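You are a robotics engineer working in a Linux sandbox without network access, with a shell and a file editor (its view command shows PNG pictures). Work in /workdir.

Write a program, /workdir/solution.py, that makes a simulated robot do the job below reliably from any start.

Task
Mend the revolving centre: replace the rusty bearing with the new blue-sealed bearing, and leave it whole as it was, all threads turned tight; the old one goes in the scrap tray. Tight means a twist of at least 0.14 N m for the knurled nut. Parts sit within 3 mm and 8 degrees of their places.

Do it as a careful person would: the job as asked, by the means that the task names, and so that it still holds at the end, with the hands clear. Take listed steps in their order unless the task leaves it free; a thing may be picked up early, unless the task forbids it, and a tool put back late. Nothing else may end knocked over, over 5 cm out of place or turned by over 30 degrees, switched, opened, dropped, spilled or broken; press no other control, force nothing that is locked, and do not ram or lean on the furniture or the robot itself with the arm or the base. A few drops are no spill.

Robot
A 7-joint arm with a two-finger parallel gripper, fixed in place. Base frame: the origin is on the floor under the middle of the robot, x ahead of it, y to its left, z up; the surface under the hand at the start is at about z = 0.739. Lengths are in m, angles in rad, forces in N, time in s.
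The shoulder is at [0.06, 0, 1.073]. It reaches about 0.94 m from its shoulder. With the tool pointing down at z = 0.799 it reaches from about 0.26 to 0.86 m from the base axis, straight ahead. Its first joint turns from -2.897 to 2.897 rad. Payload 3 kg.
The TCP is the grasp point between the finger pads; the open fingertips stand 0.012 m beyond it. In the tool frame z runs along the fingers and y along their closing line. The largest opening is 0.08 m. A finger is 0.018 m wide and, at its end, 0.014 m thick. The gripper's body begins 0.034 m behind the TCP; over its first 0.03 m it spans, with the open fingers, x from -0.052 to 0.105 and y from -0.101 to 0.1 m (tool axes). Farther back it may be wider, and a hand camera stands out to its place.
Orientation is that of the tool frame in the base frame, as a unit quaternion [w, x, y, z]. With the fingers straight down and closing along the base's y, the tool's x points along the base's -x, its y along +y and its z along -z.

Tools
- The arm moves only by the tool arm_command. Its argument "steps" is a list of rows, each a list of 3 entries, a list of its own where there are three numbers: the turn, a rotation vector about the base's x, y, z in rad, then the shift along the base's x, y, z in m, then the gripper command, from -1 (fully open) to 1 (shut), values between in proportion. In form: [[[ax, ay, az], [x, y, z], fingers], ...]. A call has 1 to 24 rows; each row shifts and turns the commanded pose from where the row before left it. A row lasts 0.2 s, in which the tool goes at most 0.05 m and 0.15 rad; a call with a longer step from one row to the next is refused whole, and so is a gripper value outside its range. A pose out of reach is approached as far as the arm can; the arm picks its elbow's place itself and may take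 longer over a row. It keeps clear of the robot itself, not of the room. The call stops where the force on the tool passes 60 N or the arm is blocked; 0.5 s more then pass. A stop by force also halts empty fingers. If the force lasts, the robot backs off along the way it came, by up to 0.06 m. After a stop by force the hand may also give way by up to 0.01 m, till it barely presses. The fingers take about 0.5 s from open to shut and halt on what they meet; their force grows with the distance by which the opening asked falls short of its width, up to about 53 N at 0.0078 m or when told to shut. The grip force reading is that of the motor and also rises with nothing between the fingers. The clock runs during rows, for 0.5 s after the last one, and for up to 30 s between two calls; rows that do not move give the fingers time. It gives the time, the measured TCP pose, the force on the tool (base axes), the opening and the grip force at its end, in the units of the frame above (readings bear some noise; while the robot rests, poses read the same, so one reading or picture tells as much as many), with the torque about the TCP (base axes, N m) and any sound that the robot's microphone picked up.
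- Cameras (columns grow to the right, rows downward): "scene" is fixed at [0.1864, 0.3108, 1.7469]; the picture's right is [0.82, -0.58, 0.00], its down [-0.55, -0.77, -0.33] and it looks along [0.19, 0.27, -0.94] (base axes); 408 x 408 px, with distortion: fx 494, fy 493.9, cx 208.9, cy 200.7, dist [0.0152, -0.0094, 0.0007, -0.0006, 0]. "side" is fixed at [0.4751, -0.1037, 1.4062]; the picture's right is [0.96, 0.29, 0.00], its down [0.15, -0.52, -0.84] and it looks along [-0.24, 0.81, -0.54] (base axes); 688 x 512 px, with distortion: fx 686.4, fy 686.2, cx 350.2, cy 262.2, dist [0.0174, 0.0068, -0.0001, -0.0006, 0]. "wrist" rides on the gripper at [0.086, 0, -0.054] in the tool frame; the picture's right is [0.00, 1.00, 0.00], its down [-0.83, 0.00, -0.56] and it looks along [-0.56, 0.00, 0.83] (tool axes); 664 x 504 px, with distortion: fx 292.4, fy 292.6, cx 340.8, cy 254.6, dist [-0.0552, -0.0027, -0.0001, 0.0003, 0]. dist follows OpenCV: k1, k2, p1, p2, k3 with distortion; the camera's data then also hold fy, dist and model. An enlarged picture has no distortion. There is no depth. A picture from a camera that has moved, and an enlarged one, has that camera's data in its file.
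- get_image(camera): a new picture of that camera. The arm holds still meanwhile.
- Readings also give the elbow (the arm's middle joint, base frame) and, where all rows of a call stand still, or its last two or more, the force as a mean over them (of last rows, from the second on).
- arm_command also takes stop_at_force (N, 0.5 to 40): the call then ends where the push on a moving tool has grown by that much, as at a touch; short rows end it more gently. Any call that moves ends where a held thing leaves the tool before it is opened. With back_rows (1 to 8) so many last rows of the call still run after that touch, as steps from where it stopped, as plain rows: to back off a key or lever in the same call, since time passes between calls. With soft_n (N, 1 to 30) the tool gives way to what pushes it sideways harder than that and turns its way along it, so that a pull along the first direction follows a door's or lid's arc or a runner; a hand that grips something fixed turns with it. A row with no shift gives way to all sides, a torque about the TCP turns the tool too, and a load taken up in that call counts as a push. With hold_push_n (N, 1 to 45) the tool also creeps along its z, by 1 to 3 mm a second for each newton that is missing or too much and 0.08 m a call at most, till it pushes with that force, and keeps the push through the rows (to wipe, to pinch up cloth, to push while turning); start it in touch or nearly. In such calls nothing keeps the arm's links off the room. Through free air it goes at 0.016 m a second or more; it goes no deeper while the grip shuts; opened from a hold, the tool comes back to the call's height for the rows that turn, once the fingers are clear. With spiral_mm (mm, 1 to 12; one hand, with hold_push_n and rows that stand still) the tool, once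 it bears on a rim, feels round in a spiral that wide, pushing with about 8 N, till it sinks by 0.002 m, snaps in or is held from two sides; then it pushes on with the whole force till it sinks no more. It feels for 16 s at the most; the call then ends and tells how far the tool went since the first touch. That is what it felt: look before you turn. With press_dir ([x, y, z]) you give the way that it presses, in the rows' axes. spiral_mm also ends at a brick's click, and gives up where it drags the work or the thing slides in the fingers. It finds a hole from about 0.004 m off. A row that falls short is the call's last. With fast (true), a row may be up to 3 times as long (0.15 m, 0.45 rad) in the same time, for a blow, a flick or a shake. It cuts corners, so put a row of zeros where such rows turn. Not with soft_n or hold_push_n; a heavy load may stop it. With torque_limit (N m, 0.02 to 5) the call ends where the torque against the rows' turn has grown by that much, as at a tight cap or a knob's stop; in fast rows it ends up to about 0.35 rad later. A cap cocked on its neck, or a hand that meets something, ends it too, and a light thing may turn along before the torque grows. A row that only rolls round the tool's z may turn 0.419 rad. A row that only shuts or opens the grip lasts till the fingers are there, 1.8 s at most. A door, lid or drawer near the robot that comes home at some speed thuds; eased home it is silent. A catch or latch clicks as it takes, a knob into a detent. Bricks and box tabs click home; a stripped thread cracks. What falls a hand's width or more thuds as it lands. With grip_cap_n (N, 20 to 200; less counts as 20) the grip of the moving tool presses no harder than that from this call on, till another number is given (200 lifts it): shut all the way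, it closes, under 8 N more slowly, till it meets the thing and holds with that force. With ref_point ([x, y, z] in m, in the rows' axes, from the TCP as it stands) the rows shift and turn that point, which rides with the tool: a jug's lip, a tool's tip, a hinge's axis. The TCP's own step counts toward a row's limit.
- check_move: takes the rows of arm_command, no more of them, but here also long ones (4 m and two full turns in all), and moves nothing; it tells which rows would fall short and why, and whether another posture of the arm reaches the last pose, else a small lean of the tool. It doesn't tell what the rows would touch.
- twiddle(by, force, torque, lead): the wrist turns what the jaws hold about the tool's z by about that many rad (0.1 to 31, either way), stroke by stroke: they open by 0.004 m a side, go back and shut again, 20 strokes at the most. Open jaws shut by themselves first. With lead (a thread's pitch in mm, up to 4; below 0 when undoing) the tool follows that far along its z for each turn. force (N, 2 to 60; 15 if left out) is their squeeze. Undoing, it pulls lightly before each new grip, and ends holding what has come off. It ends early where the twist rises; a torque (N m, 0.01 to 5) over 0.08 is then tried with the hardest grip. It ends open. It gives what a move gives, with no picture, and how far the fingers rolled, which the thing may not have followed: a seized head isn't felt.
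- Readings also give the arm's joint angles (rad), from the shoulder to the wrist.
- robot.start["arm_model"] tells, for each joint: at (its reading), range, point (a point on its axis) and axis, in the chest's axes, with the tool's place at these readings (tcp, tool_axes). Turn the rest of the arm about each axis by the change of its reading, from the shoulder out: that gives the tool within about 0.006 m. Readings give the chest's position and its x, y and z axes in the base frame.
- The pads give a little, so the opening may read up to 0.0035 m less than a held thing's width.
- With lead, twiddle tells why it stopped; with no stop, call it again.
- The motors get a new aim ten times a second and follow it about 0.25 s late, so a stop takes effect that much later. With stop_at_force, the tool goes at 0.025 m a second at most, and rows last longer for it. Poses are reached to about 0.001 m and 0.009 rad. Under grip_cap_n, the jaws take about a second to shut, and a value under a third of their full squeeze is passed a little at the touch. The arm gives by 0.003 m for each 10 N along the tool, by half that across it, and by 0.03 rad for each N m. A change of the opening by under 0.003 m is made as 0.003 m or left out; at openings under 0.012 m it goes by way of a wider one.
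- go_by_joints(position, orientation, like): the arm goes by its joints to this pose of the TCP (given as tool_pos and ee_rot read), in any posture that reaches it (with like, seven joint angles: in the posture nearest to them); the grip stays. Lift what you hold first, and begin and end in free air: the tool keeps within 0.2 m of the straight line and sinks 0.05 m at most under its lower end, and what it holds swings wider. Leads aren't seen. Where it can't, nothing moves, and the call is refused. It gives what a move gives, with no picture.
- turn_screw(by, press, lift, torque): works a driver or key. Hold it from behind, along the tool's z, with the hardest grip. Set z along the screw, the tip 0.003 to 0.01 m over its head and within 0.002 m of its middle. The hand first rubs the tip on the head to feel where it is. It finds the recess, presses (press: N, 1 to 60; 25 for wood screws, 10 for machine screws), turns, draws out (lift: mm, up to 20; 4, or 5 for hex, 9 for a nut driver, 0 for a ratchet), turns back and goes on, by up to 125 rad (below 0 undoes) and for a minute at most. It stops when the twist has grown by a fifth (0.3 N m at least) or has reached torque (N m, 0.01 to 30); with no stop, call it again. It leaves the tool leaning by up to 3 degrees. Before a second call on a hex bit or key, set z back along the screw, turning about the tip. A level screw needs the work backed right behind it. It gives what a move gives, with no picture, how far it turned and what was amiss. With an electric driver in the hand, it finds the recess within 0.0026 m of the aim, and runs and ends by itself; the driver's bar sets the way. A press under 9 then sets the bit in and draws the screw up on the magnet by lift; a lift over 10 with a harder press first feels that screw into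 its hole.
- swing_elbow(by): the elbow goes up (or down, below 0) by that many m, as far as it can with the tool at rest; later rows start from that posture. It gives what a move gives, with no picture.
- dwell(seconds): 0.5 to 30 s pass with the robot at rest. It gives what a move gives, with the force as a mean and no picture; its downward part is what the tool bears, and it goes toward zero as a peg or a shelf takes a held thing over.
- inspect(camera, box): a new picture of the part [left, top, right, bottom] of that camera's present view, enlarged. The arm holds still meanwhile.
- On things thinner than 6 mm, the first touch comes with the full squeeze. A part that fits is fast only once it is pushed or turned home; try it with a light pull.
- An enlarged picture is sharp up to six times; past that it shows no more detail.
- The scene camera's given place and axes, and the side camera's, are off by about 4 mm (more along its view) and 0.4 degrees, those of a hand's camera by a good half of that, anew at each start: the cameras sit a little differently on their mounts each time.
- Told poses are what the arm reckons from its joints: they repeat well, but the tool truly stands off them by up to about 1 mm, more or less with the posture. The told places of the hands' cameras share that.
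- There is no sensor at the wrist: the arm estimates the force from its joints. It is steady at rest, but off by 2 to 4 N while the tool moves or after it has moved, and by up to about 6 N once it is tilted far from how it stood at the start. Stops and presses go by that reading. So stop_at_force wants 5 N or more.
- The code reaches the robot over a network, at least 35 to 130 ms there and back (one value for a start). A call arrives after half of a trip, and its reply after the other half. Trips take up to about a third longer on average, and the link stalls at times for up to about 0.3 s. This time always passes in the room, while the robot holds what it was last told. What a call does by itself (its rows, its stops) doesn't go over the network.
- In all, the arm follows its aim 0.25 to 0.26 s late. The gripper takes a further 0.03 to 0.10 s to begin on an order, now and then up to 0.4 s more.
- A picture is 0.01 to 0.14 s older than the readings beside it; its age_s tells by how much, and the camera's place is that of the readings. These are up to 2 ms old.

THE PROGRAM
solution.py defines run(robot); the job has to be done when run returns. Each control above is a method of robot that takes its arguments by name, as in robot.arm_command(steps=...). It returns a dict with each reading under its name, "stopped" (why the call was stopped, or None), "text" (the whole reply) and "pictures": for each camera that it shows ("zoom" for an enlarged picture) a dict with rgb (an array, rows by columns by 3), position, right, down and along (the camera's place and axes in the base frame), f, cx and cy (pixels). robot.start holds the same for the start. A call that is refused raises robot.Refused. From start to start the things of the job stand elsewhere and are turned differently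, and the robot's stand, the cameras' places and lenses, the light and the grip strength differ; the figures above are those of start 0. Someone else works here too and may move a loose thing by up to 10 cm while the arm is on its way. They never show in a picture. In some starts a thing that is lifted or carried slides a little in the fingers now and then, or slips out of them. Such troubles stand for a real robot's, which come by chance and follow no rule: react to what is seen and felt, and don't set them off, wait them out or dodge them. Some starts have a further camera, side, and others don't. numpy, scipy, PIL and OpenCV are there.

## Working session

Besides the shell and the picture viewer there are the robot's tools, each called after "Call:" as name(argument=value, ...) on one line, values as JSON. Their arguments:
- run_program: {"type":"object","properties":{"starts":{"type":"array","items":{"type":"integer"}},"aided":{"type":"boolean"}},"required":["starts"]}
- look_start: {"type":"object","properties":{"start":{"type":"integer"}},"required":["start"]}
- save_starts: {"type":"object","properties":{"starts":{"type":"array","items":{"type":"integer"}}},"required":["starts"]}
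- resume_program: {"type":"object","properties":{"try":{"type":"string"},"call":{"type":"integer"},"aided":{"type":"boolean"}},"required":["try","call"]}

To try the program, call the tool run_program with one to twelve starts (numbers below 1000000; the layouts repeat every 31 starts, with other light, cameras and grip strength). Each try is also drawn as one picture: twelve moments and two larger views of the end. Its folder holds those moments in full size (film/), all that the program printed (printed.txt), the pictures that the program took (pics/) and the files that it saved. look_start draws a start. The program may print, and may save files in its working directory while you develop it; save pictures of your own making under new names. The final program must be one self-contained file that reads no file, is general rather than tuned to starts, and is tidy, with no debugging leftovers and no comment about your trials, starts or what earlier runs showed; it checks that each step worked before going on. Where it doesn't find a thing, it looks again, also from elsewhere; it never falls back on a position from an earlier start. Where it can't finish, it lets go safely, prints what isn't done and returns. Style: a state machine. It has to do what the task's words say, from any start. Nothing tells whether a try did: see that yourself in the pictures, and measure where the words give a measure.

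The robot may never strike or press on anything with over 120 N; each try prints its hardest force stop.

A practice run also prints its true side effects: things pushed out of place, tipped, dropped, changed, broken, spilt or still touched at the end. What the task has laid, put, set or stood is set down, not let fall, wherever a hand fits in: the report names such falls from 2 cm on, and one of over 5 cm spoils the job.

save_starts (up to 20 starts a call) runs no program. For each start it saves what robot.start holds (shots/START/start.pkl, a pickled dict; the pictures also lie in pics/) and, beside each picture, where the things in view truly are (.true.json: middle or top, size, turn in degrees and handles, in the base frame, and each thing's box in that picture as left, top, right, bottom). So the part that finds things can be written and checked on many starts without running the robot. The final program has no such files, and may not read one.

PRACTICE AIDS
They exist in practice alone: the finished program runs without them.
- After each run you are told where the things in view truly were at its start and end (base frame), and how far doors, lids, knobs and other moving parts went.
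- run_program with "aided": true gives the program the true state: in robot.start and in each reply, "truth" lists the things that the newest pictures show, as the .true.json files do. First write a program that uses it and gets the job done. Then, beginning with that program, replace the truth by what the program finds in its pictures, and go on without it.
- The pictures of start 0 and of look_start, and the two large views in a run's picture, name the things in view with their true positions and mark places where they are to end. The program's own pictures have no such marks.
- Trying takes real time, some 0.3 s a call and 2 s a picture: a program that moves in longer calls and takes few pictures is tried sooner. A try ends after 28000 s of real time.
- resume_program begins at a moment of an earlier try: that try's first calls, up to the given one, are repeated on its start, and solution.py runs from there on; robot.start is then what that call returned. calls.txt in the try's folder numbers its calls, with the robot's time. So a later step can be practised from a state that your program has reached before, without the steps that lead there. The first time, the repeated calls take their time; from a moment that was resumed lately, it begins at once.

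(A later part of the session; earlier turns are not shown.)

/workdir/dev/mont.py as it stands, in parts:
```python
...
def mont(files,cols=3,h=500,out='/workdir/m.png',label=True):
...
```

```bash
cd /workdir && cat src/50_job.py
```

```text
# --------------------------------------------------------------------------------------------- job

class Goal(Enum):
    PARKED = "take off the"
    SCRAPPED = "lay in the scrap tray the"
    FITTED = "fit the"


class State(Enum):
    SURVEY = auto()
    LOCATE = auto()
    SEARCH = auto()
    GRIP = auto()
    UNSCREW = auto()
    PULL_OFF = auto()
    SET_DOWN = auto()
    OFFER_UP = auto()
    PRESS_HOME = auto()
    RUN_DOWN = auto()
    TIGHTEN = auto()
    LET_GO = auto()
    WITHDRAW = auto()
    GIVE_UP = auto()
    DONE = auto()


STEPS = ([(part, Goal.PARKED) for part in (HEAD, NUT, RED, SPACER)] + [(RUSTY, Goal.SCRAPPED)]
         + [(part, Goal.FITTED) for part in (BLUE, SPACER, RED, NUT, HEAD)])
TRIES_PER_STEP = 16
ROUGH_TABLE = 0.739
NUT_PITCH = 1 * MM
NUT_TORQUE = 0.3    # N m; twice what is asked, as the arm's estimate is rough
SEATED = 0.9 * MM


class Job:
    """The state machine. Each state is a method that does its work and returns the next state."""

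    def __init__(self, robot):
        self.robot = robot
        self.arm = Arm(robot)
        self.eyes = Eyes(robot, self.arm)
        self.bench = Bench()
        self.steps = list(STEPS)
        self.tries = 0
        self.hold = None        # pose of the held part in the tool frame
        self.last_seen = None   # where the part in work was seen last
        self.nut_tight = False

    @property
    def part(self):
        return self.steps[0][0]

    @property
    def goal(self):
        return self.steps[0][1]

    def run(self):
        state = State.SURVEY
        while state is not State.DONE:
            try:
                state = getattr(self, state.name.lower())()
            except Dropped:
                print(f"The {self.part.name} slipped out of the fingers.")
                self.bench.places[self.part] = self.arm.pose @ self.hold
                self.hold, state = None, State.LET_GO
            except (Failure, self.robot.Refused) as trouble:
                print(f"Stopping: {trouble}")
                state = State.DONE if state is State.GIVE_UP else State.GIVE_UP
        for part, goal in self.steps:
            print(f"Not done: {goal.value} {part.name}.")

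    # ---- states

    def survey(self):
        """Find the fixture with the head on it, the tray, the leaflet and the new bearing."""
        bench, views = self.bench, []
        self.arm.set_jaws(0.05)
        if not any(self.eyes.calibrate() for camera in self.lookouts() if camera == "wrist"):
            raise Failure("the hand camera doesn't see the finger pads")
        self.arm.set_jaws(WIDE_OPEN)
        for camera in self.lookouts():
            views.append((self.eyes.look(camera=camera), camera))
            bench.fixture = bench.fixture or self.find_fixture(*views[-1])
            if bench.fixture:
                bench.tray = bench.tray or self.find_tray(views[-1][0])
                bench.leaflet = bench.leaflet or self.find_leaflet(views[-1][0])
                if BLUE not in bench.places:
                    spots = views[-1][0].blobs(views[-1][0].coloured("blue"), bench.table + 0.012, 0.02, 0.07)
                    self.find_part(BLUE, spots, camera)
            if bench.tray and bench.leaflet and len(views) >= 2:
                break
        if not bench.tray:
            raise Failure("the revolving centre or the scrap tray isn't to be seen")
        for view, _ in views:
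            bench.map_table(view)
        bench.places[HEAD] = Pose(bench.fixture.p + HEAD.seat * UP)
        return State.LOCATE

    def locate(self):
        """Measure where the part in work is, and decide what it needs."""
        part, bench = self.part, self.bench
        self.tries += 1
        if self.tries > TRIES_PER_STEP:
            raise Failure(f"too many tries with the {part.name}")
        pose = self.measure(part)
        if pose is None:
            return State.SEARCH
        on_spindle, height = bench.on_spindle(part, pose), pose.p[2] - bench.table
        if self.goal is Goal.PARKED:
            done = abs(height) < 3 * MM and pose.tilt < 0.1 and length(pose.p - bench.fixture.p) > 0.12
        elif self.goal is Goal.SCRAPPED:
            done = not on_spindle and self.laid_down and self.check_tray() and bench.in_tray(part, pose)
        else:
            done = on_spindle and height < part.seat + SEATED and pose.tilt < 0.06
            if part is NUT and on_spindle and not (done and self.nut_tight):
                return State.TIGHTEN if height < part.seat + 1.2 * NUT_PITCH else State.RUN_DOWN
        if not done:
            return State.GRIP
        self.steps.pop(0)
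        self.tries, self.last_seen = 0, None
        return State.LOCATE if self.steps else State.WITHDRAW

    def search(self):
        """Look for the part in work all over the table, from one place after another."""
        part, bench = self.part, self.bench
        near = bench.fixture.p if self.last_seen is None else self.last_seen
        for camera in self.lookouts():
            view = self.eyes.look(camera=camera)
            bench.tray = (camera == "wrist" and self.find_tray(view)) or bench.tray
            spots = sorted(bench.strays(view), key=lambda spot: length(spot - near))
            if self.find_part(part, spots[:5], camera):
                return State.LOCATE
            if self.find_part(part, [bench.fixture.p + 0.02 * UP, bench.tray.p + 0.012 * UP], camera, 0.075):
                return State.LOCATE
        raise Failure(f"the {part.name} isn't to be found")

    def grip(self):
        part, arm, bench = self.part, self.arm, self.bench
        pose, grasp = bench.places[part], bench.plan_grasp(part)
        if grasp is None:
            raise Failure(f"the hand can't get at the {part.name}")
        self.travel(grasp.pose.shifted(0.022 * UP))
        arm.set_jaws(grasp.opening)
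        arm.settle()
        if arm.feel(grasp.pose, 5 * MM) and length(arm.pose.p - grasp.pose.p) > 2 * MM:
            return State.LET_GO
        self.laid_down = False
        self.unloaded = arm.force
        if not arm.shut(grasp.width):
            return State.LET_GO
        self.hold = arm.pose.inverse() @ bench.places.pop(part)
        if not self.measure_hold():
            return State.LET_GO
        if bench.on_spindle(part, pose):
            if self.goal is Goal.FITTED:
                return State.PRESS_HOME
            return State.UNSCREW if part is NUT else State.PULL_OFF
        return State.OFFER_UP if self.goal is Goal.FITTED and self.held_square() else State.SET_DOWN

    def unscrew(self):
        """Undo the nut stroke by stroke, till it follows a light pull."""
        arm = self.arm
        for _ in range(16):
            rise = (ROLL_RANGE[1] - roll_of(arm.aim)) / (2 * np.pi) * NUT_PITCH
            arm.roll_to(ROLL_RANGE[1])
            start, before = arm.aim, arm.pose.p[2]
            if self.held_height() > NUT.free - 2.5 * MM:
                arm.move(start.shifted(3.5 * MM * UP))
                if arm.pose.p[2] - before > 2 * MM:
                    return State.PULL_OFF
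            arm.jaws, arm.held_width = NUT.width + 0.012, None
            arm.move(start.shifted(rise * UP * (self.held_height() < NUT.free)))
            arm.roll_to(ROLL_RANGE[0])
            if not arm.shut(NUT.width):
                break
        return State.LET_GO

    def pull_off(self):
        part, arm = self.part, self.arm
        if part is not NUT and not self.work_along(part.free):
            return State.LET_GO
        if arm.feel(arm.aim.shifted((self.over_spindle() - self.held_height()) * UP), 5 * MM, 15):
            return State.LET_GO
        return State.SET_DOWN

    def set_down(self):
        """Rest the held part in the tray if it belongs there, else on a free place of the table."""
        part, arm, bench = self.part, self.arm, self.bench
        for _ in range(3):
            hand = self.plan_set_down()
            self.travel(hand.shifted((0.04 if part is RUSTY else 0.012) * UP))
            tray = bench.tray
            if part is not RUSTY or self.check_tray() and length(bench.tray.p - tray.p) < 0.012:
                break
        before = (arm.pose @ self.hold)(part.shape.hulls()[0])[:, 2].min()
        self.measure_hold()
        sunk = before - (arm.pose @ self.hold)(part.shape.hulls()[0])[:, 2].min()
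        rest = hand.shifted((sunk - 1.5 * MM) * UP)
        for _ in range(2):
            arm.feel(rest)
            self.laid_down = arm.pose.p[2] - rest.p[2] < 5 * MM
            if self.laid_down:
                break
        return State.LET_GO

    def offer_up(self):
        """Bring the held part over the spindle, line it up, and lower it to the start of its seat."""
        part, arm = self.part, self.arm
        self.travel(self.lined_up(self.over_spindle()))
        if not (self.measure_hold() and self.held_square()):
            return State.SET_DOWN
        arm.move(self.lined_up(self.over_spindle() - 2 * MM))
        arm.settle()
        self.unloaded = arm.force
        arm.feel(self.lined_up(part.free - (1.5 * MM if part is NUT else 0)), 1.5 * MM if part is NUT else 3 * MM, 7)
        return State.LET_GO if part is NUT else State.PRESS_HOME

    def press_home(self):
        self.work_along(self.part.seat)
        return State.LET_GO

    def run_down(self):
        """Spin the nut down its thread with a light grip, to a little short of its seat."""
        arm, bench = self.arm, self.bench
        height = bench.places[NUT].p[2] - bench.table
        arm.set_jaws(NUT.width + 0.012)
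        self.hold = Pose(NUT.grip * UP, turn([0, np.pi, 0]))
        while height > NUT.seat + 0.35 * NUT_PITCH:
            stroke = min(np.ptp(ROLL_RANGE), ((height - NUT.seat) / NUT_PITCH - 0.25) * 2 * np.pi)
            arm.roll_to(ROLL_RANGE[1])
            arm.move(hand_pose(bench.fixture.p + (height + NUT.grip) * UP, ROLL_RANGE[1]))
            if not arm.shut(NUT.width, 5 * MM):
                break
            arm.move(arm.aim.shifted(-MM * UP))
            arm.roll_to(ROLL_RANGE[1] - stroke)
            arm.set_jaws(NUT.width + 0.012)
            height -= stroke / (2 * np.pi) * NUT_PITCH
        arm.roll_to(0.0)
        return State.LET_GO

    def tighten(self):
        arm = self.arm
        arm.set_jaws(NUT.width + 0.008)
        arm.move(hand_pose(self.bench.fixture.p + (NUT.seat + NUT.grip + MM) * UP, roll_of(arm.aim)))
        arm.settle()
        told = arm.twiddle(by=3 * np.pi, force=30, torque=NUT_TORQUE, lead=NUT_PITCH / MM)
        self.nut_tight = "rose to the torque" in told
        arm.roll_to(0.0)
        return State.LET_GO

    def let_go(self):
        """Take the load off the hand, open it and draw it straight up."""
        arm = self.arm
        if self.hold:
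            arm.move(arm.pose)
            self.bench.places[self.part] = arm.pose @ self.hold
        self.hold = None
        arm.set_jaws(min(WIDE_OPEN, max(arm.opening, self.part.width) + 0.01))
        arm.move(arm.aim.shifted(0.025 * UP))
        return State.LOCATE

    def withdraw(self):
        next(self.lookouts())
        print("The revolving centre is mended.")
        return State.DONE

    def give_up(self):
        """Rest what the hand holds on whatever is under it, let go and draw back."""
        arm = self.arm
        arm.held_width = None
        if self.hold:
            arm.feel(arm.aim.shifted(-self.held_height() * UP))
            self.let_go()
        next(self.lookouts())
        return State.DONE

    # ---- moving

    def travel(self, goal):
        """Take the hand, and what it holds, over the things on the table to a pose."""
        arm = self.arm
        load = [self.hold(self.part.shape.hulls()[0])] if self.hold else []
        for _ in range(2):
            way = self.bench.way(arm.aim, goal, arm.opening, load) if self.bench.fixture else [goal]
            stopped = arm.move(*way)
            if not stopped:
                return
        raise Failure(f"the arm was stopped on its way: {stopped}")

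    def lookouts(self):
        """Stand the arm so that a camera has the table in view, and name it; in one way after another."""
        scene = View(self.eyes.lenses["scene"])
        middle = azimuth(self.bench.fixture.p if self.bench.fixture else scene.on_level(scene.middle, ROUGH_TABLE))
        for camera, reach, aside, roll in (("wrist", 0.55, -0.1, 0.0), ("wrist", 0.55, 0.3, -0.3),
                                           ("scene", 0.4, 0.9, 0.0), ("wrist", 0.4, 0.0, 0.0),
                                           ("wrist", 0.72, -0.25, 1.3), ("wrist", 0.72, 0.25, -1.3)):
            self.travel(hand_pose(SHOULDER + reach * heading(middle + aside) - 0.015 * UP, roll))
            yield camera

    def held_height(self):
        return (self.arm.pose @ self.hold).p[2] - self.bench.table

    def held_square(self):
        """Whether the part sits in the hand as it must to go onto the spindle."""
        return self.hold.tilt < 0.07 and abs(self.hold.p[0]) < 5 * MM and abs(self.hold.p[2] - self.part.grip) < 5 * MM

    def over_spindle(self):
        """Height at which the foot of the held part is clear of the spindle and what is on it."""
        return (NUT.seat + NUT.shape.height if self.part is HEAD else SPINDLE.height) + 7 * MM

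    def lined_up(self, height):
        """The pose of the hand that has the held part upright on the spindle's axis, at this height."""
        hand = hand_pose(self.bench.fixture.p)
        hand = hand.turned(swing((hand @ self.hold).axis, UP), hand.p)
        return hand.shifted(self.bench.fixture.p + height * UP - (hand @ self.hold).p)

    def work_along(self, height):
        """Ease the held part up or down its seat. Twisting it to and fro keeps the force low."""
        arm = self.arm
        way = 1 if height > self.part.seat else -1
        marks = [self.held_height()]
        for _ in range(40):
            load = arm.force - self.unloaded
            against, left = -way * load[2], way * (height - marks[-1])
            if left < 0.7 * MM and (way > 0 or against > 9):
                return True
            if left < -1.5 * MM or len(marks) > 5 and way * (marks[-1] - marks[-6]) < MM:
                break
            step = np.clip((16 - against) * 0.3 * MM, 0, 4 * MM)
            give = 0.08 * MM * (load - np.clip(load, -2, 2)) * FLAT
            twist = turn((-0.55 if roll_of(arm.aim) > 0.2 else 0.55) * UP)
            swerve = arm.pose.turned(twist, (arm.pose @ self.hold).p).p - arm.pose.p
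            goal = Pose(arm.aim.p + swerve + give + way * step * UP, twist @ arm.aim.R)
            if arm.follow(between(arm.aim, goal)):
                break
            marks.append(self.held_height())
        return False

    # ---- looking

    def find_fixture(self, view, camera):
        """The green thing that has the head standing on it."""
        green = view.coloured("green")
        spots = view.blobs(green, ROUGH_TABLE + 0.015, 0.07, 0.2)
        for spot in sorted(spots, key=lambda spot: length(spot - SHOULDER))[:3]:
            guesses = [Pose(spot - 0.015 * UP, turn(yaw * UP)) for yaw in np.arange(0, np.pi, 0.25)]
            covers = [hull + HEAD.seat * UP for hull in HEAD.shape.hulls()]
            rough = match_colour(view, green, FIXTURE.hulls()[:2], guesses, covers)
            if rough.score < 0.55:
                continue
            head = Pose(rough.pose.p + HEAD.seat * UP)
            close = self.eyes.look(head(HEAD.shape.middle), 0.06, camera)
            fit = match(HEAD.shape, close, [head], grid(0.02, 0.02, 0.018), [0.01] * 3 + [0] * 3)
            if fit.score > 0.5:
                found = Pose(fit.pose.p - HEAD.seat * UP, rough.pose.R)
                return Pose(found.p, match_colour(view, green, FIXTURE.hulls()[:2], [found], covers).pose.R)
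        return None

    def find_tray(self, view):
        red = view.coloured("red")
        guesses = [Pose(spot - 0.025 * UP, turn(yaw * UP)) for yaw in np.arange(0, np.pi, 0.25)
                   for spot in view.blobs(red, self.bench.table + 0.025, 0.1, 0.3)]
        fit = match_colour(view, red, TRAY.hulls(), guesses)
        return fit.pose if fit.score > 0.7 else None

    def find_leaflet(self, view):
        green, middle = view.coloured("green"), LEAFLET_GREENS[0].mean(0)
        guesses = [Pose(spot, turn(yaw * UP)) @ Pose(-middle) for yaw in np.arange(0, 2 * np.pi, 0.07)
                   for spot in view.blobs(green, self.bench.table + middle[2], 0.07, 0.2)
                   if length(spot - self.bench.fixture.p) > 0.09]
        fit = match_colour(view, green, LEAFLET_GREENS, guesses)
        return fit.pose if fit.score > 0.55 else None

    def check_tray(self):
        """Find the tray again from where the hand is."""
        tray = self.find_tray(self.eyes.look())
        self.bench.tray = tray or self.bench.tray
        return tray is not None

    def find_part(self, part, spots, camera, spread=0.02):
        """Look closely at each spot for a part that may lie in any way, and note where it is."""
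        shape = part.shape
        axes = [UP] + [np.sin(tilt) * out + np.cos(tilt) * UP for tilt in np.radians([15, 30, 50, 70, 90])
                       for out in circle(int(np.sin(tilt) * (72 if part is HEAD else 30)) + 2)]
        for spot in spots:
            if self.eyes.box(camera, spot, shape.size) is None:
                continue
            view = self.eyes.look(spot, shape.size + spread, camera)
            guesses = []
            for axis in axes:
                pose = Pose(np.zeros(3), swing(UP, axis)) @ Pose(-shape.middle)
                level = self.bench.table - pose(shape.hulls()[0])[:, 2].min()
                guesses.append(pose.shifted(view.on_level(view.project(spot), level)))
            fit = match(shape, view, guesses, grid(spread, spread, 0), [0.01] * 3 + [0.2, 0.2, 0])
            if fit.score > GOOD_FIT and self.is_part(part, view, fit.pose):
                self.bench.places[part] = self.right_way_up(part, fit.pose)
                return True
        return False

    def is_part(self, part, view, pose):
        """Whether a fit rests on or near the table and has the right colour."""
        lowest = pose(part.shape.hulls()[0])[:, 2].min() - self.bench.table
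        face = part.shape.height * (pose.local(view.camera.p)[2] > 0) * UP
        blue = view.lookup(view.coloured("blue"), pose(0.75 * part.shape.radius * circle(24) + face)).mean()
        return -0.015 < lowest < 0.12 and (part not in (BLUE, RUSTY) or (blue > 0.2) == (part is BLUE))

    @staticmethod
    def right_way_up(part, pose):
        """Rings are alike on both faces: count the lower one as the foot."""
        if part is not HEAD and pose.axis[2] < 0:
            return pose @ Pose(part.shape.height * UP, turn([np.pi, 0, 0]))
        return pose

    def measure(self, part):
        """Go near to where the part should be and measure its pose. Forgets its place if it isn't there."""
        arm, bench = self.arm, self.bench
        pose = bench.places.get(part)
        if pose is None:
            return None
        self.last_seen = pose.p
        shape, shifts, slack = part.shape, grid(0.015, 0.015, 0.009), [0.01] * 3 + [0.1, 0.1, 0]
        lying = Pose(pose(shape.middle) * FLAT + bench.table * UP)
        guesses, first_look = [pose, lying], False
        if bench.on_spindle(part, pose):
            first_look = self.tries == 1 and self.goal is not Goal.FITTED
            guesses, shape = [Pose(bench.fixture.p * FLAT + pose.p[2] * UP)], shape.on_shaft()
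            slack = [0.01] * 3 + [0.0 if first_look else 0.01] * 2 + [0]
        for hand in list(bench.viewpoints(part, pose, 0.0)):
            arm.jaws = WIDE_OPEN
            self.travel(hand)
            view = self.eyes.look(pose(shape.middle), shape.size + 0.012)
            fit = match(shape, view, guesses, shifts, slack)
            if fit.score > GOOD_FIT and self.is_part(part, view, fit.pose):
                bench.places[part] = self.right_way_up(part, fit.pose)
                if first_look:
                    error = fit.pose.p - part.seat * UP - bench.fixture.p
                    trust = np.ones(3) if part is HEAD else np.array([0.6, 0.6, 0.0 if part is NUT else 0.6])
                    bench.fixture = bench.fixture.shifted(trust * error)
                return bench.places[part]
            if fit.score < 0.3:
                break
        del bench.places[part]
        return None

    def measure_hold(self):
        """Measure how the part sits between the fingers."""
        shape = self.part.shape
        view = self.eyes.look((self.arm.pose @ self.hold)(shape.middle), shape.size + 0.008)
        pitch = np.arctan2(self.hold.axis[0], self.hold.axis[2])
        square = Pose(self.hold.p * [1, 0, 1], turn([0, pitch, 0]))
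        guesses = [view.tool @ square.turned(turn([0, by, 0]), 8 * MM * UP) for by in np.arange(-4, 5) * 0.07]
        fit = match(shape, view, guesses, grid(0.009, 0, 0.009, MM) @ view.tool.R.T, [0.01, 3e-4, 0.01, 0.003, 0.1, 0])
        if fit.score > GOOD_FIT:
            self.hold = view.tool.inverse() @ fit.pose
        return fit.score > GOOD_FIT

    def plan_set_down(self):
        arm, bench = self.arm, self.bench
        if self.part is RUSTY:
            spots = bench.tray(np.array(sorted(grid(0.024, 0.012, 0, 0.012), key=length)) + TRAY_FLOOR * UP)
        else:
            spots = bench.parking_spots(self.part, arm.pose.p)[:30:3]
        hand = bench.plan_set_down(self.part, self.hold, arm.opening + 0.012, spots, roll_of(arm.aim))
        if hand is None:
            raise Failure(f"there is no room to set the {self.part.name} down")
        return hand


def run(robot):
    Job(robot).run()
```

```bash
cd /workdir && cat dev/build.sh dev/dbg.py dev/lib.py dev/mont.py; cat /tmp/p.py
```

```text
#!/bin/sh
# usage: build.sh final | dbg [verbose 0/1] [extra file]
cd /workdir; cat src/*.py > solution.py
if [ "$1" != final ]; then
  printf '\n\nimport builtins as _b\n_LOG=open("log.txt","w")\ndef print(*a):\n    _b.print(*a,file=_LOG,flush=True)\n    if str(a[0]).split(" ")[0] in ("The","Stopping:","EXC","END"): _b.print(*a)\n' >> solution.py
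  sed "s/= VERBOSE/= ${2:-1}/" dev/dbg.py >> solution.py; [ -n "$3" ] && cat "$3" >> solution.py
fi
python3 -m py_compile solution.py && wc -l solution.py


# ======================================================================= development only
import pickle as _pk, time as _time, traceback as _tb
np.set_printoptions(precision=1, suppress=True, linewidth=200)
_G = dict(n=0, T={}, t=0.0, job=None, calls=0)
_NAMES = {'head': 'centre head', 'spacer': 'bearing spacer'}
_VERBOSE = VERBOSE
class _Spy:
    def __init__(s, r): s.r = r; s.start = r.start; s.Refused = r.Refused; s.note(r.start)
    def note(s, rep):
        for t in rep.get('truth') or []: _G['T'][t['name']] = dict(t, at=rep.get('t', _G['t']))
        _G['t'] = rep.get('t', _G['t'])
    def __getattr__(s, k):
        def f(**kw):
            rep = getattr(s.r, k)(**kw); s.note(rep); _G['calls'] += 1
            if k == 'inspect': _G['pic'] = rep['pictures']['zoom']; return rep
            ex = [x for x in rep['text'].split('\n') if x.split(':')[0] not in ('t','tool_pos','ee_rot','force','torque','opening','grasp_force','joint angles','elbow','chest position','chest axes','mean force',"joints allow a turn about the tool's z of")]
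            if 'tool_pos' in rep and (ex or _VERBOSE):
                j = _G['job']; O = j.bench.fixture.p if j and j.bench.fixture else 0
                print('     .', _G['calls'], k[:7], len(kw.get('steps', [])), 't%.1f' % rep['t'], (np.array(rep['tool_pos']) - O) * 1e3, 'lag', (j.arm.aim.p - rep['tool_pos']) * 1e3, 'F', np.array(rep['force']), 'Tz %.2f' % rep['torque'][2], 'o%.1f g%.0f' % (rep['opening'] * 1e3, rep['grasp_force']), 'j', np.array(rep['joint angles']), ' | '.join(ex).replace("the force on the tool changed by as much as was asked; the commanded pose now lies on the row's line, as far along as the tool got", 'TOUCH'))
            return rep
        return f
def _truth(part):
    t = _G['T'].get(_NAMES.get(part.name, part.name)); j = _G['job']
    return '' if not t or not j.bench.fixture else f"true {(np.array(t['centre']) - j.bench.fixture.p) * 1e3} tilt {t['tilt']} @{t['at']:.0f}"
_look = Eyes.look
def _look2(s, point=None, radius=None, camera='wrist'):
    v = _look(s, point, radius, camera); _G['n'] += 1; v.n = _G['n']; b = _G['job'].bench
    P = lambda p: p and (p.p, p.R)
    d = dict(_G['pic']); d['rgb'] = cv2.imencode('.jpg', np.asarray(d['rgb'])[:, :, ::-1], [1, 97])[1]
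    _pk.dump(dict(pic=d, camera=P(v.camera), tool=P(v.tool), hidden=np.packbits(v.hidden), T=dict(_G['T']), cam=camera, wide=point is None, opening=s.arm.opening, fixture=P(b.fixture), tray=P(b.tray), leaflet=P(b.leaflet), places={k.name: P(p) for k, p in b.places.items()}, part=_G['job'].steps and _G['job'].part.name), open(f'v{v.n:03d}.pkl', 'wb'))
    return v
Eyes.look = _look2
_match = match
def match(shape, view, guesses, shifts, slack):
    t = _time.process_time(); f = _match(shape, view, guesses, shifts, slack); j = _G['job']
    O = j.bench.fixture.p if j.bench.fixture else 0
    im = (np.sqrt(view.rgb[:, :, ::-1]) * 16).astype(np.uint8).copy()
    for p in view.trace(shape, f.pose)[1]: cv2.circle(im, tuple(np.round(p).astype(int).tolist()), 1, (0, 255, 0), -1)
    cv2.putText(im, '%.2f' % f.score, (560, 30), 0, 1, (0, 255, 255), 2); cv2.imwrite(f'f{view.n:03d}.jpg', im)
    mid = f.pose(getattr(shape, 'middle', np.zeros(3)))
    print(f'   fit v{view.n} {_tb.extract_stack()[-2].name} {f.score:.2f} mid', (mid - O) * 1e3, 'tilt %.1f' % np.degrees(f.pose.tilt), 'tool', view.tool.local(f.pose.p) * 1e3 if view.tool else '', _truth(j.part), 'cpu %.1f' % (_time.process_time() - t))
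    return f
_mc = match_colour
def match_colour(view, *a, **k):
    f = _mc(view, *a, **k); n = _tb.extract_stack()[-2].name
    t = _G['T'].get(dict(find_tray='scrap tray', find_leaflet='centre leaflet', find_fixture='centre head').get(n))
    print(f'   col v{view.n} {n} {f.score:.2f}', f.pose and (f.pose(np.array([0, .0965 * (n == 'find_leaflet'), 0])) * 1e3, round(np.degrees(np.arctan2(f.pose.R[1, 0], f.pose.R[0, 0])))), t and (t['centre'], t['yaw']))
    return f
for _s in State:
    if _s is not State.DONE:
        def _w(fn, name):
            def g(self):
                print(f"{name} t={_G['t']:.0f} c={_G['calls']} cpu={_time.process_time():.0f}", self.steps and (self.part.name + ' ' + self.goal.name + ' ' + _truth(self.part)))
                return fn(self)
            return g
        setattr(Job, _s.name.lower(), _w(getattr(Job, _s.name.lower()), _s.name))
def run(robot):
    j = _G['job'] = Job(_Spy(robot))
    try: j.run()
    except Exception: print('EXC', _tb.format_exc())
    print('END t=%.0f' % _G['t'], 'left', len(j.steps), 'fixture', j.bench.fixture and j.bench.fixture.p * 1e3)
    for p in (HEAD, NUT, RED, SPACER, BLUE, RUSTY): print('  ', p.name, _truth(p))
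import glob,pickle,os,json,sys,time
sys.path.insert(0,'/workdir/dev')
from mont import mont
for _f in sorted(glob.glob('/workdir/src/*.py')): exec(compile(open(_f).read(),_f,'exec'))
np.set_printoptions(precision=2, suppress=True, linewidth=170)
def old(run,st,name):
    d=pickle.load(open(f'/workdir/runs/{run:03d}_start{st}/{name}.pkl','rb')); q=d['q']
    v=View(d['pic']); v.tool=Pose(d['p'],Rotation.from_quat([q[1],q[2],q[3],q[0]]).as_matrix()); v.opening=d['o']
    if np.linalg.norm(v.camera.p-v.tool.p)<0.15: v.tool=v.camera@MOUNT.inverse()
    return v
def draw(view,shape=None,pose=None,k=1,edges=False,gain=1):
    im=np.clip(view.rgb[:,:,::-1]*gain,0,255).astype(np.uint8).copy()
    im[view.hidden>0]=im[view.hidden>0]*0.7+np.array([60,0,0])
    if k!=1: im=cv2.resize(im,None,fx=k,fy=k,interpolation=cv2.INTER_CUBIC)
    if edges:
        e=np.round((view.edges.data[:-1,:2]+.5)*k-.5).astype(int); im[e[:,1],e[:,0]]=(0,255,255)
    if shape is not None:
        _,px,n=view.trace(shape,pose); d,i=view.edges.query(view.edge_key(px,n)); gap=np.abs(np.sum((view.edges.data[i,:2]-px)*n,1))
        for p,dd,g in zip(px,d,gap): cv2.circle(im,tuple(np.round(((p+.5)*k-.5)*8).astype(int).tolist()),12,(0,255,0) if dd<6 and g<2 else (255,0,255),-1,cv2.LINE_AA,3)
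    return im

def _mount():
    P=[];R=[]
    for i in range(20):
        s=pickle.load(open(f'/workdir/shots/{i}/start.pkl','rb')); q=s['ee_rot']; m=Pose(s['tool_pos'],Rotation.from_quat([q[1],q[2],q[3],q[0]]).as_matrix()).inverse()@View(s['pictures']['wrist']).camera
        P.append(m.p);R.append(m.R)
    return Pose(np.mean(P,0),Rotation.from_matrix(R).mean().as_matrix()),np.std(P,0)
MOUNT,_sd=_mount()
def gaps(v,sh,p):
    _,px,n=v.trace(sh,p); d,i=v.edges.query(v.edge_key(px,n)); g=np.sum((v.edges.data[i,:2]-px)*n,1); return g,d
def padcal(v):
    f=match(finger_pads(v.opening),[v],[v.tool],grid(.009,.009,.009),np.r_[[.01]*3,0,0,0]); return -v.tool.local(f.pose.p),f.score
def cal(v,d): v.camera=v.camera.shifted(v.tool.R@d); return v
def hidefingers(v):
    b=[corners((-9.5,-.5,-6),(9.5,15,10))*MM, np.vstack([corners((-10,7.5,-6),(10,16,-5)),corners((-11,12,-34),(11,32,-22))])*MM]
    v.hidden=v.silhouette(*[v.tool((x+[0,v.opening/2,0])*[1,s,1]) for x in b for s in (1,-1)]); return v
def profile(v,pose,z0,z1,rmax=30,res=.1):
    e=pose.local(v.camera.p); D=np.hypot(*e[:2])*1e3; u=-unit(e*FLAT); w=np.array([u[1],-u[0],0])
    R,Z=np.meshgrid(np.arange(-rmax,rmax,res),np.arange(z1,z0,-res)); s=R/D
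    P=(R*np.sqrt(1-s*s))[...,None]*w-(R*s)[...,None]*u+Z[...,None]*UP
    uv=v.project(pose(P*MM)).astype(np.float32); im=cv2.remap((np.sqrt(v.rgb[:,:,::-1])*16).astype(np.uint8),uv[...,0],uv[...,1],cv2.INTER_CUBIC)
    for z in range(int(np.ceil(z0/5))*5,int(z1),5): y=int(round((z1-z)/res)); im[y:y+1,::4]=(0,0,255); cv2.putText(im,str(z),(0,y),0,.4,(0,0,255))
    for r in range(-rmax,rmax,5): x=int(round((r+rmax)/res)); im[::4,x]=(0,0,255); cv2.putText(im,str(r),(x,10),0,.4,(0,0,255))
    return im
def rect(v,pose,xr,yr,res,step=10):
    X,Y=np.meshgrid(np.arange(*xr,res),np.arange(yr[1],yr[0],-res)); uv=v.project(pose(np.dstack([X,Y,X*0])*MM)).astype(np.float32)
    im=cv2.remap((np.sqrt(v.rgb[:,:,::-1])*16).astype(np.uint8),uv[...,0],uv[...,1],cv2.INTER_CUBIC)
    for x in range(xr[0],xr[1],step): i=int((x-xr[0])/res); im[::4,i]=(0,0,255); cv2.putText(im,str(x),(i,10),0,.35,(0,0,255))
    for y in range(yr[1],yr[0],-step): i=int((yr[1]-y)/res); im[i,::4]=(0,0,255); cv2.putText(im,str(y),(0,i),0,.35,(0,0,255))
    return im
def undist(d):
    v=View(d); K=np.array([[d['f'],0,d['cx']],[0,d['fy'],d['cy']],[0,0,1]]); v.rgb=cv2.undistort(v.rgb,K,np.array(d['dist'])); return v
import sys,cv2,numpy as np,glob,os
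def mont(files,cols=3,h=500,out='/workdir/m.png',label=True):
    I=[]
    for f in files:
        im=cv2.imread(f) if isinstance(f,str) else f
        im=cv2.resize(im,(int(im.shape[1]*h/im.shape[0]),h),interpolation=cv2.INTER_AREA if h<im.shape[0] else cv2.INTER_CUBIC)
        if label and isinstance(f,str): cv2.putText(im,os.path.basename(f)[:-4],(3,14),0,0.5,(0,255,255),1)
        I.append(im)
    rows=[np.hstack(I[i:i+cols]) for i in range(0,len(I),cols)]
    W=max(r.shape[1] for r in rows)
    cv2.imwrite(out,np.vstack([np.pad(r,((0,0),(0,W-r.shape[1]),(0,0))) for r in rows]))
if __name__=='__main__':
    d=sys.argv[1]
    if d=='last': d=sorted(glob.glob('/workdir/runs/*'),key=os.path.getmtime)[-1]
    elif d.isdigit(): d=glob.glob(f'/workdir/runs/{int(d):03d}_*')[0]
    fs=[]
    for n in sys.argv[4:]: fs+=sorted(glob.glob(f'{d}/{n}.png'))
    mont(fs,int(sys.argv[2]),int(sys.argv[3]))
import sys; sys.path.insert(0,'dev')
from lib import *
for st in range(31):
    T={t['name']:t for c in ('scene','side','wrist') if os.path.exists(f'shots/{st}/pics/000_{c}.true.json') for t in json.load(open(f'shots/{st}/pics/000_{c}.true.json'))['things']}
    h=T['centre head']; z=h['foot_top_z'][0]-.067; b=Bench(); b.fixture=Pose([*h['centre'][:2],z],turn(UP*np.radians(h['yaw'])))
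    s=T['scrap']; b.tray=Pose([*s['top'][:2],z],turn(UP*np.radians(s['yaw']))); b.places[BLUE]=Pose([*T['blue-sealed bearing']['centre'][:2],z])
    t=time.time(); g=b.plan_grasp(BLUE); t=time.time()-t
    sd=b.plan_set_down(RUSTY,Pose(.0145*UP,turn([0,np.pi,0])),.054,b.tray(np.array(sorted(grid(0.024, 0.012, 0, 0.012), key=length)) + TRAY_FLOOR * UP),0)
    print(st,T['blue-sealed bearing']['tilt'],'r %.3f'%length((b.places[BLUE].p-SHOULDER)[:2]),g and ('roll %.1f lean %.2f'%(roll_of(g.pose),np.arcsin(g.pose.R[2,0])),g.pose.local(b.places[BLUE].p)*1e3,round(g.opening,3)),'%.1fs'%t,'| tray r %.3f'%length((b.tray.p-SHOULDER)[:2]),sd and (round(roll_of(sd),1),b.tray.local(sd.p)*1e3))
```

```bash
cd /workdir && ls runs | tail -8 && ls runs/020_start1 | head -50 && python3 -c "
import sys; sys.path.insert(0,'dev')
from mont import mont
mont(['start0/pics/000_side.png','start0/pics/000_wrist.png'],2,600)" && cat runs/020_start1/log.txt | cut -c1-230 | head -80
```

```text
019_start26
019_start27
019_start3
019_start8
020_start1
020_start12
020_start14
020_start7
calls.txt
f001.jpg
f003.jpg
f004.jpg
f006.jpg
f007.jpg
f008.jpg
f009.jpg
f011.jpg
f012.jpg
f013.jpg
f014.jpg
f015.jpg
f016.jpg
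f017.jpg
f018.jpg
f020.jpg
f021.jpg
f022.jpg
f023.jpg
f024.jpg
f025.jpg
f026.jpg
f027.jpg
f029.jpg
f030.jpg
f031.jpg
f032.jpg
f033.jpg
f034.jpg
f035.jpg
f036.jpg
f038.jpg
f039.jpg
f040.jpg
f041.jpg
f042.jpg
f043.jpg
f044.jpg
f045.jpg
f046.jpg
f048.jpg
f049.jpg
f050.jpg
f051.jpg
f052.jpg
f053.jpg
f054.jpg
f055.jpg
f057.jpg
SURVEY t=0 c=0 cpu=1 head PARKED 
     . 1 arm_com 1 t1.0 [ 110.6  511.4 1079.3] lag [ 0.   0.1 -0.1] F [0.  0.1 0. ] Tz 0.01 o50.1 g0 j [ 1.3 -0.1  0.1  2.2  0.   1.1  1.5] 
     . 2 arm_com 10 t3.6 [ 471.1  365.6 1057.7] lag [-0.7  0.6  0.3] F [ 0.9 -2.7 -1.3] Tz 0.28 o50.1 g0 j [ 1.   0.  -0.3  2.1  0.   1.  -0. ] 
   fit v1 calibrate 0.93 mid [ 471.9  368.1 1054.4] tilt 0.0 tool [-2.2  0.8  3.2]  cpu 0.2
     . 4 arm_com 1 t4.8 [ 470.7  366.  1057.8] lag [-0.3  0.2  0.2] F [ 1.  -2.7 -1.3] Tz 0.28 o80.1 g0 j [ 1.   0.  -0.3  2.1  0.   1.  -0. ] 
     . 5 arm_com 2 t5.9 [ 470.7  366.  1057.7] lag [-0.3  0.2  0.3] F [ 1.  -2.7 -1.3] Tz 0.28 o80.1 g0 j [ 1.   0.  -0.3  2.1  0.   1.  -0. ] 
   col v2 find_fixture 0.80 (array([507.2, 582. , 739. ]), 121) ([0.507, 0.579, 0.851], -56.0)
   fit v3 find_fixture 0.89 mid [507.2 578.7 850.5] tilt 0.0 tool [-170.2  133.7  246.8]  cpu 0.3
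   col v2 find_fixture 0.78 (array([506. , 579.8, 743.2]), 120) ([0.507, 0.579, 0.851], -56.0)
   col v2 find_tray 0.98 (array([590.8, 463. , 743.2]), 20) ([0.588, 0.463, 0.761], 20.0)
   col v2 find_leaflet 0.66 (array([743.4, 621.2, 743.2]), -53) ([0.739, 0.627, 0.876], -52.0)
   fit v4 find_part 0.87 mid [  98.4 -279.8    6.5] tilt 0.4 tool [ -56.8 -140.2  313.9] true [ -0.2   0.3 107.8] tilt 0 @6 cpu 1.1
     . 9 arm_com 7 t9.9 [-211.4  -81.1  314.3] lag [-0.4 -0.5  0.5] F [ 2.  -2.3 -0.7] Tz 0.22 o80.1 g0 j [ 1.1  0.  -0.   2.1  0.   1.   0.3] 
LOCATE t=10 c=10 cpu=3 head PARKED true [ -0.2   0.3 107.8] tilt 0 @10
     . 11 arm_com 8 t12.4 [ -0.1  -0.  171.8] lag [0.1 0.  0.9] F [ 2.3 -0.2 -0.2] Tz 0.28 o80.1 g0 j [ 1.   0.7 -0.1  1.4  0.1  1.  -0.1] 
   fit v6 measure 0.90 mid [ -0.3  -0.2 107.6] tilt 0.0 tool [  0.6   0.  104.4] true [ -0.2   0.3 107.8] tilt 0 @12 cpu 0.2
GRIP t=12 c=12 cpu=3 head PARKED true [  0.    0.5 107.6] tilt 0 @12
     . 13 arm_com 3 t13.8 [  0.    0.2 158.7] lag [-0.  -0.2  0.3] F [-0.1  0.3 -0.3] Tz 0.20 o80.1 g0 j [ 1.   0.8 -0.1  1.4  0.1  1.  -0.1] 
     . 14 arm_com 1 t14.8 [  0.    0.2 158.8] lag [-0.  -0.2  0.2] F [ 0.   0.3 -0.4] Tz 0.21 o36.0 g0 j [ 1.   0.8 -0.1  1.4  0.1  1.  -0.1] 
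     . 15 arm_com 5 t16.4 [ -0.1   0.5 136.8] lag [ 0.1 -0.5  0.2] F [ 0.3 -2.   0.2] Tz 0.37 o36.0 g0 j [ 1.   0.8 -0.1  1.4  0.1  1.  -0.1] 
     . 16 arm_com 1 t17.3 [  0.2   0.4 136.9] lag [-0.2 -0.4  0.1] F [ 1.3 -2.5  0.9] Tz 0.40 o21.6 g39 j [ 1.   0.8 -0.1  1.4  0.1  1.  -0.1] 
   fit v7 measure_hold 0.85 mid [ -0.    0.4 107.4] tilt 0.3 tool [ 0.6  0.  69.5] true [  0.    0.5 107.6] tilt 0 @17 cpu 0.3
PULL_OFF t=17 c=17 cpu=3 head PARKED true [  0.    0.5 107.6] tilt 0 @17
     . 18 arm_com 4 t19.0 [  0.1   0.1 138.3] lag [-0.3 -0.1  2.7] F [ 0.7 -0.5 -7.3] Tz 0.12 o21.6 g39 j [ 0.9  0.8 -0.   1.4  0.   1.  -0.6] 
     . 19 arm_com 4 t20.4 [  0.5   0.4 140.8] lag [-0.4 -0.3  2.8] F [ 1.7 -2.9 -6.9] Tz 0.07 o21.6 g39 j [ 1.   0.8 -0.1  1.4  0.1  1.  -0.1] 
     . 20 arm_com 4 t21.8 [  0.6   0.5 143.6] lag [-0.9 -0.3  2.6] F [-0.3 -0.5 -6.4] Tz -0.06 o21.6 g39 j [ 0.9  0.8 -0.   1.4  0.   1.  -0.6] 
     . 21 arm_com 4 t23.2 [  0.3   0.3 146.2] lag [-0.1 -0.2  2.9] F [ 0.3 -0.5 -7.1] Tz 0.25 o21.6 g38 j [ 1.   0.8 -0.1  1.4  0.1  1.  -0.1] 
     . 22 arm_com 4 t24.6 [  0.5   0.7 149.2] lag [-0.6 -0.5  2.5] F [ 0.  -2.3 -7.7] Tz 0.01 o21.6 g38 j [ 0.9  0.8 -0.   1.4  0.   1.  -0.6] 
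     . 23 arm_com 9 t26.9 [  0.5   0.9 195.3] lag [-0.6 -0.7  0.7] F [ 1.4 -2.7 -5.4] Tz 0.03 o21.6 g38 j [ 0.9  0.7 -0.   1.4  0.   1.1 -0.6] 
SET_DOWN t=27 c=23 cpu=3 head PARKED true [  1.    0.5 166.6] tilt 0 @27
     . 24 arm_com 7 t29.0 [-139.3   40.4   80.9] lag [-0.7 -0.3  0.7] F [ 0.3 -0.9 -5.3] Tz 0.25 o21.6 g39 j [ 1.1  0.7  0.   1.6 -0.   0.8 -0.5] 
   fit v8 measure_hold 0.88 mid [-139.5   40.3   51.6] tilt 0.4 tool [ 0.6 -0.3 69.5] true [-139.    40.5   51.6] tilt 0 @29 cpu 0.2
     . 26 arm_com 5 t30.9 [-138.9   40.9   69.7] lag [-1.1 -0.8 -1.6] F [ 1.6 -1.2 -2.3] Tz 0.34 o21.6 g39 j [ 1.1  0.8  0.   1.6 -0.   0.8 -0.5] 
LET_GO t=31 c=26 cpu=4 head PARKED true [-139.    40.5   40.6] tilt 0 @31
     . 27 arm_com 2 t31.9 [-138.9   40.8   69.7] lag [0.  0.1 0. ] F [ 1.9 -0.9 -2.9] Tz 0.32 o21.6 g39 j [ 1.1  0.8  0.   1.6 -0.   0.8 -0.5] 
     . 28 arm_com 1 t32.9 [-138.5   42.    69.6] lag [-0.4 -1.1  0.1] F [ 0.8 -0.7  1. ] Tz 0.29 o32.4 g0 j [ 1.1  0.8  0.   1.6 -0.   0.8 -0.5] 
     . 29 arm_com 2 t33.9 [-138.9   41.    94.3] lag [ 0.  -0.1  0.4] F [ 0.8 -0.1 -1.2] Tz 0.13 o32.4 g0 j [ 1.1  0.7  0.   1.6 -0.   0.8 -0.5] 
LOCATE t=34 c=29 cpu=4 head PARKED true [-139.    41.5   40.6] tilt 0 @34
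     . 30 arm_com 6 t35.7 [-138.3   40.8  116. ] lag [-0.5 -0.1 -0.1] F [ 0.1 -0.8 -0.7] Tz 0.06 o80.1 g0 j [ 1.2  0.7 -0.1  1.6  0.1  0.8 -0. ] 
   fit v9 measure 0.91 mid [-139.2   40.9   40.4] tilt 0.4 tool [  0.5   0.4 115.7] true [-139.    41.5   40.6] tilt 0 @36 cpu 0.3
LOCATE t=36 c=31 cpu=4 knurled nut PARKED 
SEARCH t=36 c=31 cpu=4 knurled nut PARKED 
     . 32 arm_com 9 t38.5 [ -68.2 -179.   314.3] lag [-0.8 -0.   0.3] F [ 0.7  0.  -0.6] Tz 0.23 o80.1 g0 j [ 1.   0.  -0.2  2.1  0.   1.  -0. ] 
   col v10 find_tray 0.98 (array([591.5, 463.4, 743.4]), 18) ([0.588, 0.463, 0.761], 20.0)
   fit v11 find_part 0.34 mid [126.2  35.2   1.5] tilt 48.5 tool [-286.3    5.8  315.4] true [  0.    0.5 112.6] tilt 0 @38 cpu 0.7
   fit v12 find_part 0.22 mid [-129.6   15.    18.9] tilt 44.2 tool [-99.7 172.7 299.4] true [  0.    0.5 112.6] tilt 0 @38 cpu 0.6
   fit v13 find_part 0.29 mid [-135.8   13.    17.1] tilt 41.6 tool [-92.1 176.8 301.6] true [  0.    0.5 112.6] tilt 0 @38 cpu 0.7
   fit v14 find_part 0.38 mid [ 82.2 250.3 -30.3] tilt 78.6 tool [-418.   178.8  344.2] true [  0.    0.5 112.6] tilt 0 @38 cpu 0.7
   fit v15 find_part 0.29 mid [  71.6 -270.1   26.4] tilt 54.1 tool [ -27.8 -161.7  291. ] true [  0.    0.5 112.6] tilt 0 @38 cpu 0.8
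   fit v16 find_part 0.76 mid [ 52.1 -66.3  26.6] tilt 73.5 tool [-163.2  -16.   288.6] true [  0.    0.5 112.6] tilt 0 @38 cpu 5.3
LOCATE t=38 c=39 cpu=13 knurled nut PARKED true [  0.    0.5 112.6] tilt 0 @38
     . 40 arm_com 8 t50.5 [ 52.5 -65.9 110. ] lag [-0.5 -0.4  0.5] F [ 1.  -1.3 -1.1] Tz 0.38 o80.1 g0 j [ 0.9  0.8 -0.2  1.5  0.2  0.9 -0.1] 
   fit v17 measure 0.47 mid [ 36.2 -72.5  28. ] tilt 75.9 tool [18.6  2.  83.2] true [  0.    0.5 112.6] tilt 0 @50 cpu 0.2
     . 42 arm_com 10 t53.4 [ 52.5 -65.3  74.6] lag [-0.5 -1.   0.9] F [ 2.  -1.3  0.5] Tz 0.28 o80.1 g0 j [ 0.8  0.8 -0.   1.5  0.   0.8 -1. ] 
   fit v18 measure 0.20 mid [ 44.2 -57.8  27.3] tilt 74.7 tool [-3.4  5.4 48.7] true [  0.    0.5 112.6] tilt 0 @50 cpu 0.3
SEARCH t=53 c=43 cpu=14 knurled nut PARKED true [  0.    0.5 112.6] tilt 0 @50
     . 44 arm_com 10 t56.5 [ -68.3 -178.7  313.8] lag [-0.7 -0.3  0.8] F [ 1.7 -2.6  1. ] Tz 0.24 o80.1 g0 j [ 0.9  0.  -0.1  2.1 -0.   1.  -0. ] 
   col v19 find_tray 0.98 (array([591. , 463. , 743.4]), 20) ([0.588, 0.463, 0.761], 20.0)
   fit v20 find_part 0.32 mid [103.1  23.9  12.7] tilt 46.7 tool [-261.2   16.   304.4] true [  0.    0.5 112.6] tilt 0 @56 cpu 0.8
   fit v21 find_part 0.36 mid [-34.8  -7.6   4.8] tilt 66.4 tool [-143.1   96.1  310.4] true [  0.    0.5 112.6] tilt 0 @56 cpu 0.7
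   fit v22 find_part 0.22 mid [-127.4   16.1   20. ] tilt 46.9 tool [-102.3  172.9  296.8] true [  0.    0.5 112.6] tilt 0 @56 cpu 0.8
   fit v23 find_part 0.29 mid [  68.7 -269.4   30.6] tilt 53.5 tool [ -24.5 -157.8  286.8] true [  0.    0.5 112.6] tilt 0 @56 cpu 0.8
   fit v24 find_part 0.26 mid [-138.5   21.5    6.2] tilt 87.1 tool [-101.9  184.4  306.7] true [  0.    0.5 112.6] tilt 0 @56 cpu 0.7
   fit v25 find_part 0.76 mid [ 60.7 -63.2  26.6] tilt 73.5 tool [-170.2  -19.2  288.4] true [  0.    0.5 112.6] tilt 0 @56 cpu 5.1
LOCATE t=56 c=51 cpu=23 knurled nut PARKED true [  0.    0.5 112.6] tilt 0 @56
     . 52 arm_com 8 t68.5 [ 60.8 -63.  110.3] lag [-0.2 -0.2  0.2] F [-0.1 -1.1  0.1] Tz 0.09 o80.1 g0 j [ 0.9  0.8 -0.1  1.4  0.1  0.9 -0.1] 
   fit v26 measure 0.44 mid [ 71.4 -59.4  28.2] tilt 74.6 tool [ -7.5 -10.7  83.7] true [  0.    0.5 112.6] tilt 0 @68 cpu 0.2
     . 54 arm_com 10 t71.4 [ 61.7 -63.2  75.4] lag [-1.1  0.   0.1] F [ 0.9 -1.9  0.6] Tz 0.23 o80.1 g0 j [ 0.7  0.9  0.1  1.4 -0.1  0.9 -1. ] 
   fit v27 measure 0.20 mid [ 65.5 -53.2  18.4] tilt 73.5 tool [-3.4 -6.5 58.4] true [  0.    0.5 112.6] tilt 0 @68 cpu 0.2
SEARCH t=71 c=55 cpu=24 knurled nut PARKED true [  0.    0.5 112.6] tilt 0 @68
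     . 56 arm_com 9 t74.3 [ -68.1 -178.7  313.7] lag [-0.9 -0.3  0.9] F [ 1.6 -1.2  0.2] Tz 0.26 o80.1 g0 j [ 0.9  0.  -0.1  2.1  0.   1.  -0. ] 
   col v28 find_tray 0.98 (array([590.6, 463.4, 743.4]), 20) ([0.588, 0.463, 0.761], 20.0)
   fit v29 find_part 0.43 mid [124.9  37.8   1.3] tilt 46.3 tool [-285.3    7.   316.8] true [  0.    0.5 112.6] tilt 0 @74 cpu 0.6
   fit v30 find_part 0.56 mid [ -8.  -62.1  14.3] tilt 62.0 tool [-120.7   35.7  302.4] true [  0.    0.5 112.6] tilt 0 @74 cpu 0.7
   fit v31 find_part 0.43 mid [-34.8 -10.   12.1] tilt 63.1 tool [-140.1   90.6  304.8] true [  0.    0.5 112.6] tilt 0 @74 cpu 0.8
   fit v32 find_part 0.17 mid [  75.5 -189.2   10. ] tilt 85.4 tool [ -87.6 -118.7  302.7] true [  0.    0.5 112.6] tilt 0 @74 cpu 0.8
   fit v33 find_part 0.17 mid [-13.2  56.7  12.1] tilt 71.0 tool [-208.6  114.1  304.2] true [  0.    0.5 112.6] tilt 0 @74 cpu 0.7
   fit v34 find_part 0.75 mid [ 61.1 -62.8  26.4] tilt 72.7 tool [-170.1  -21.4  289. ] true [  0.    0.5 112.6] tilt 0 @74 cpu 5.5
LOCATE t=74 c=63 cpu=34 knurled nut PARKED true [  0.    0.5 112.6] tilt 0 @74
     . 64 arm_com 8 t86.5 [ 62.3 -62.9 110.1] lag [-1.2  0.1  0.2] F [ 1.4 -0.6 -0.2] Tz 0.38 o80.1 g0 j [ 0.8  0.8 -0.1  1.4  0.1  0.9 -0. ] 
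```

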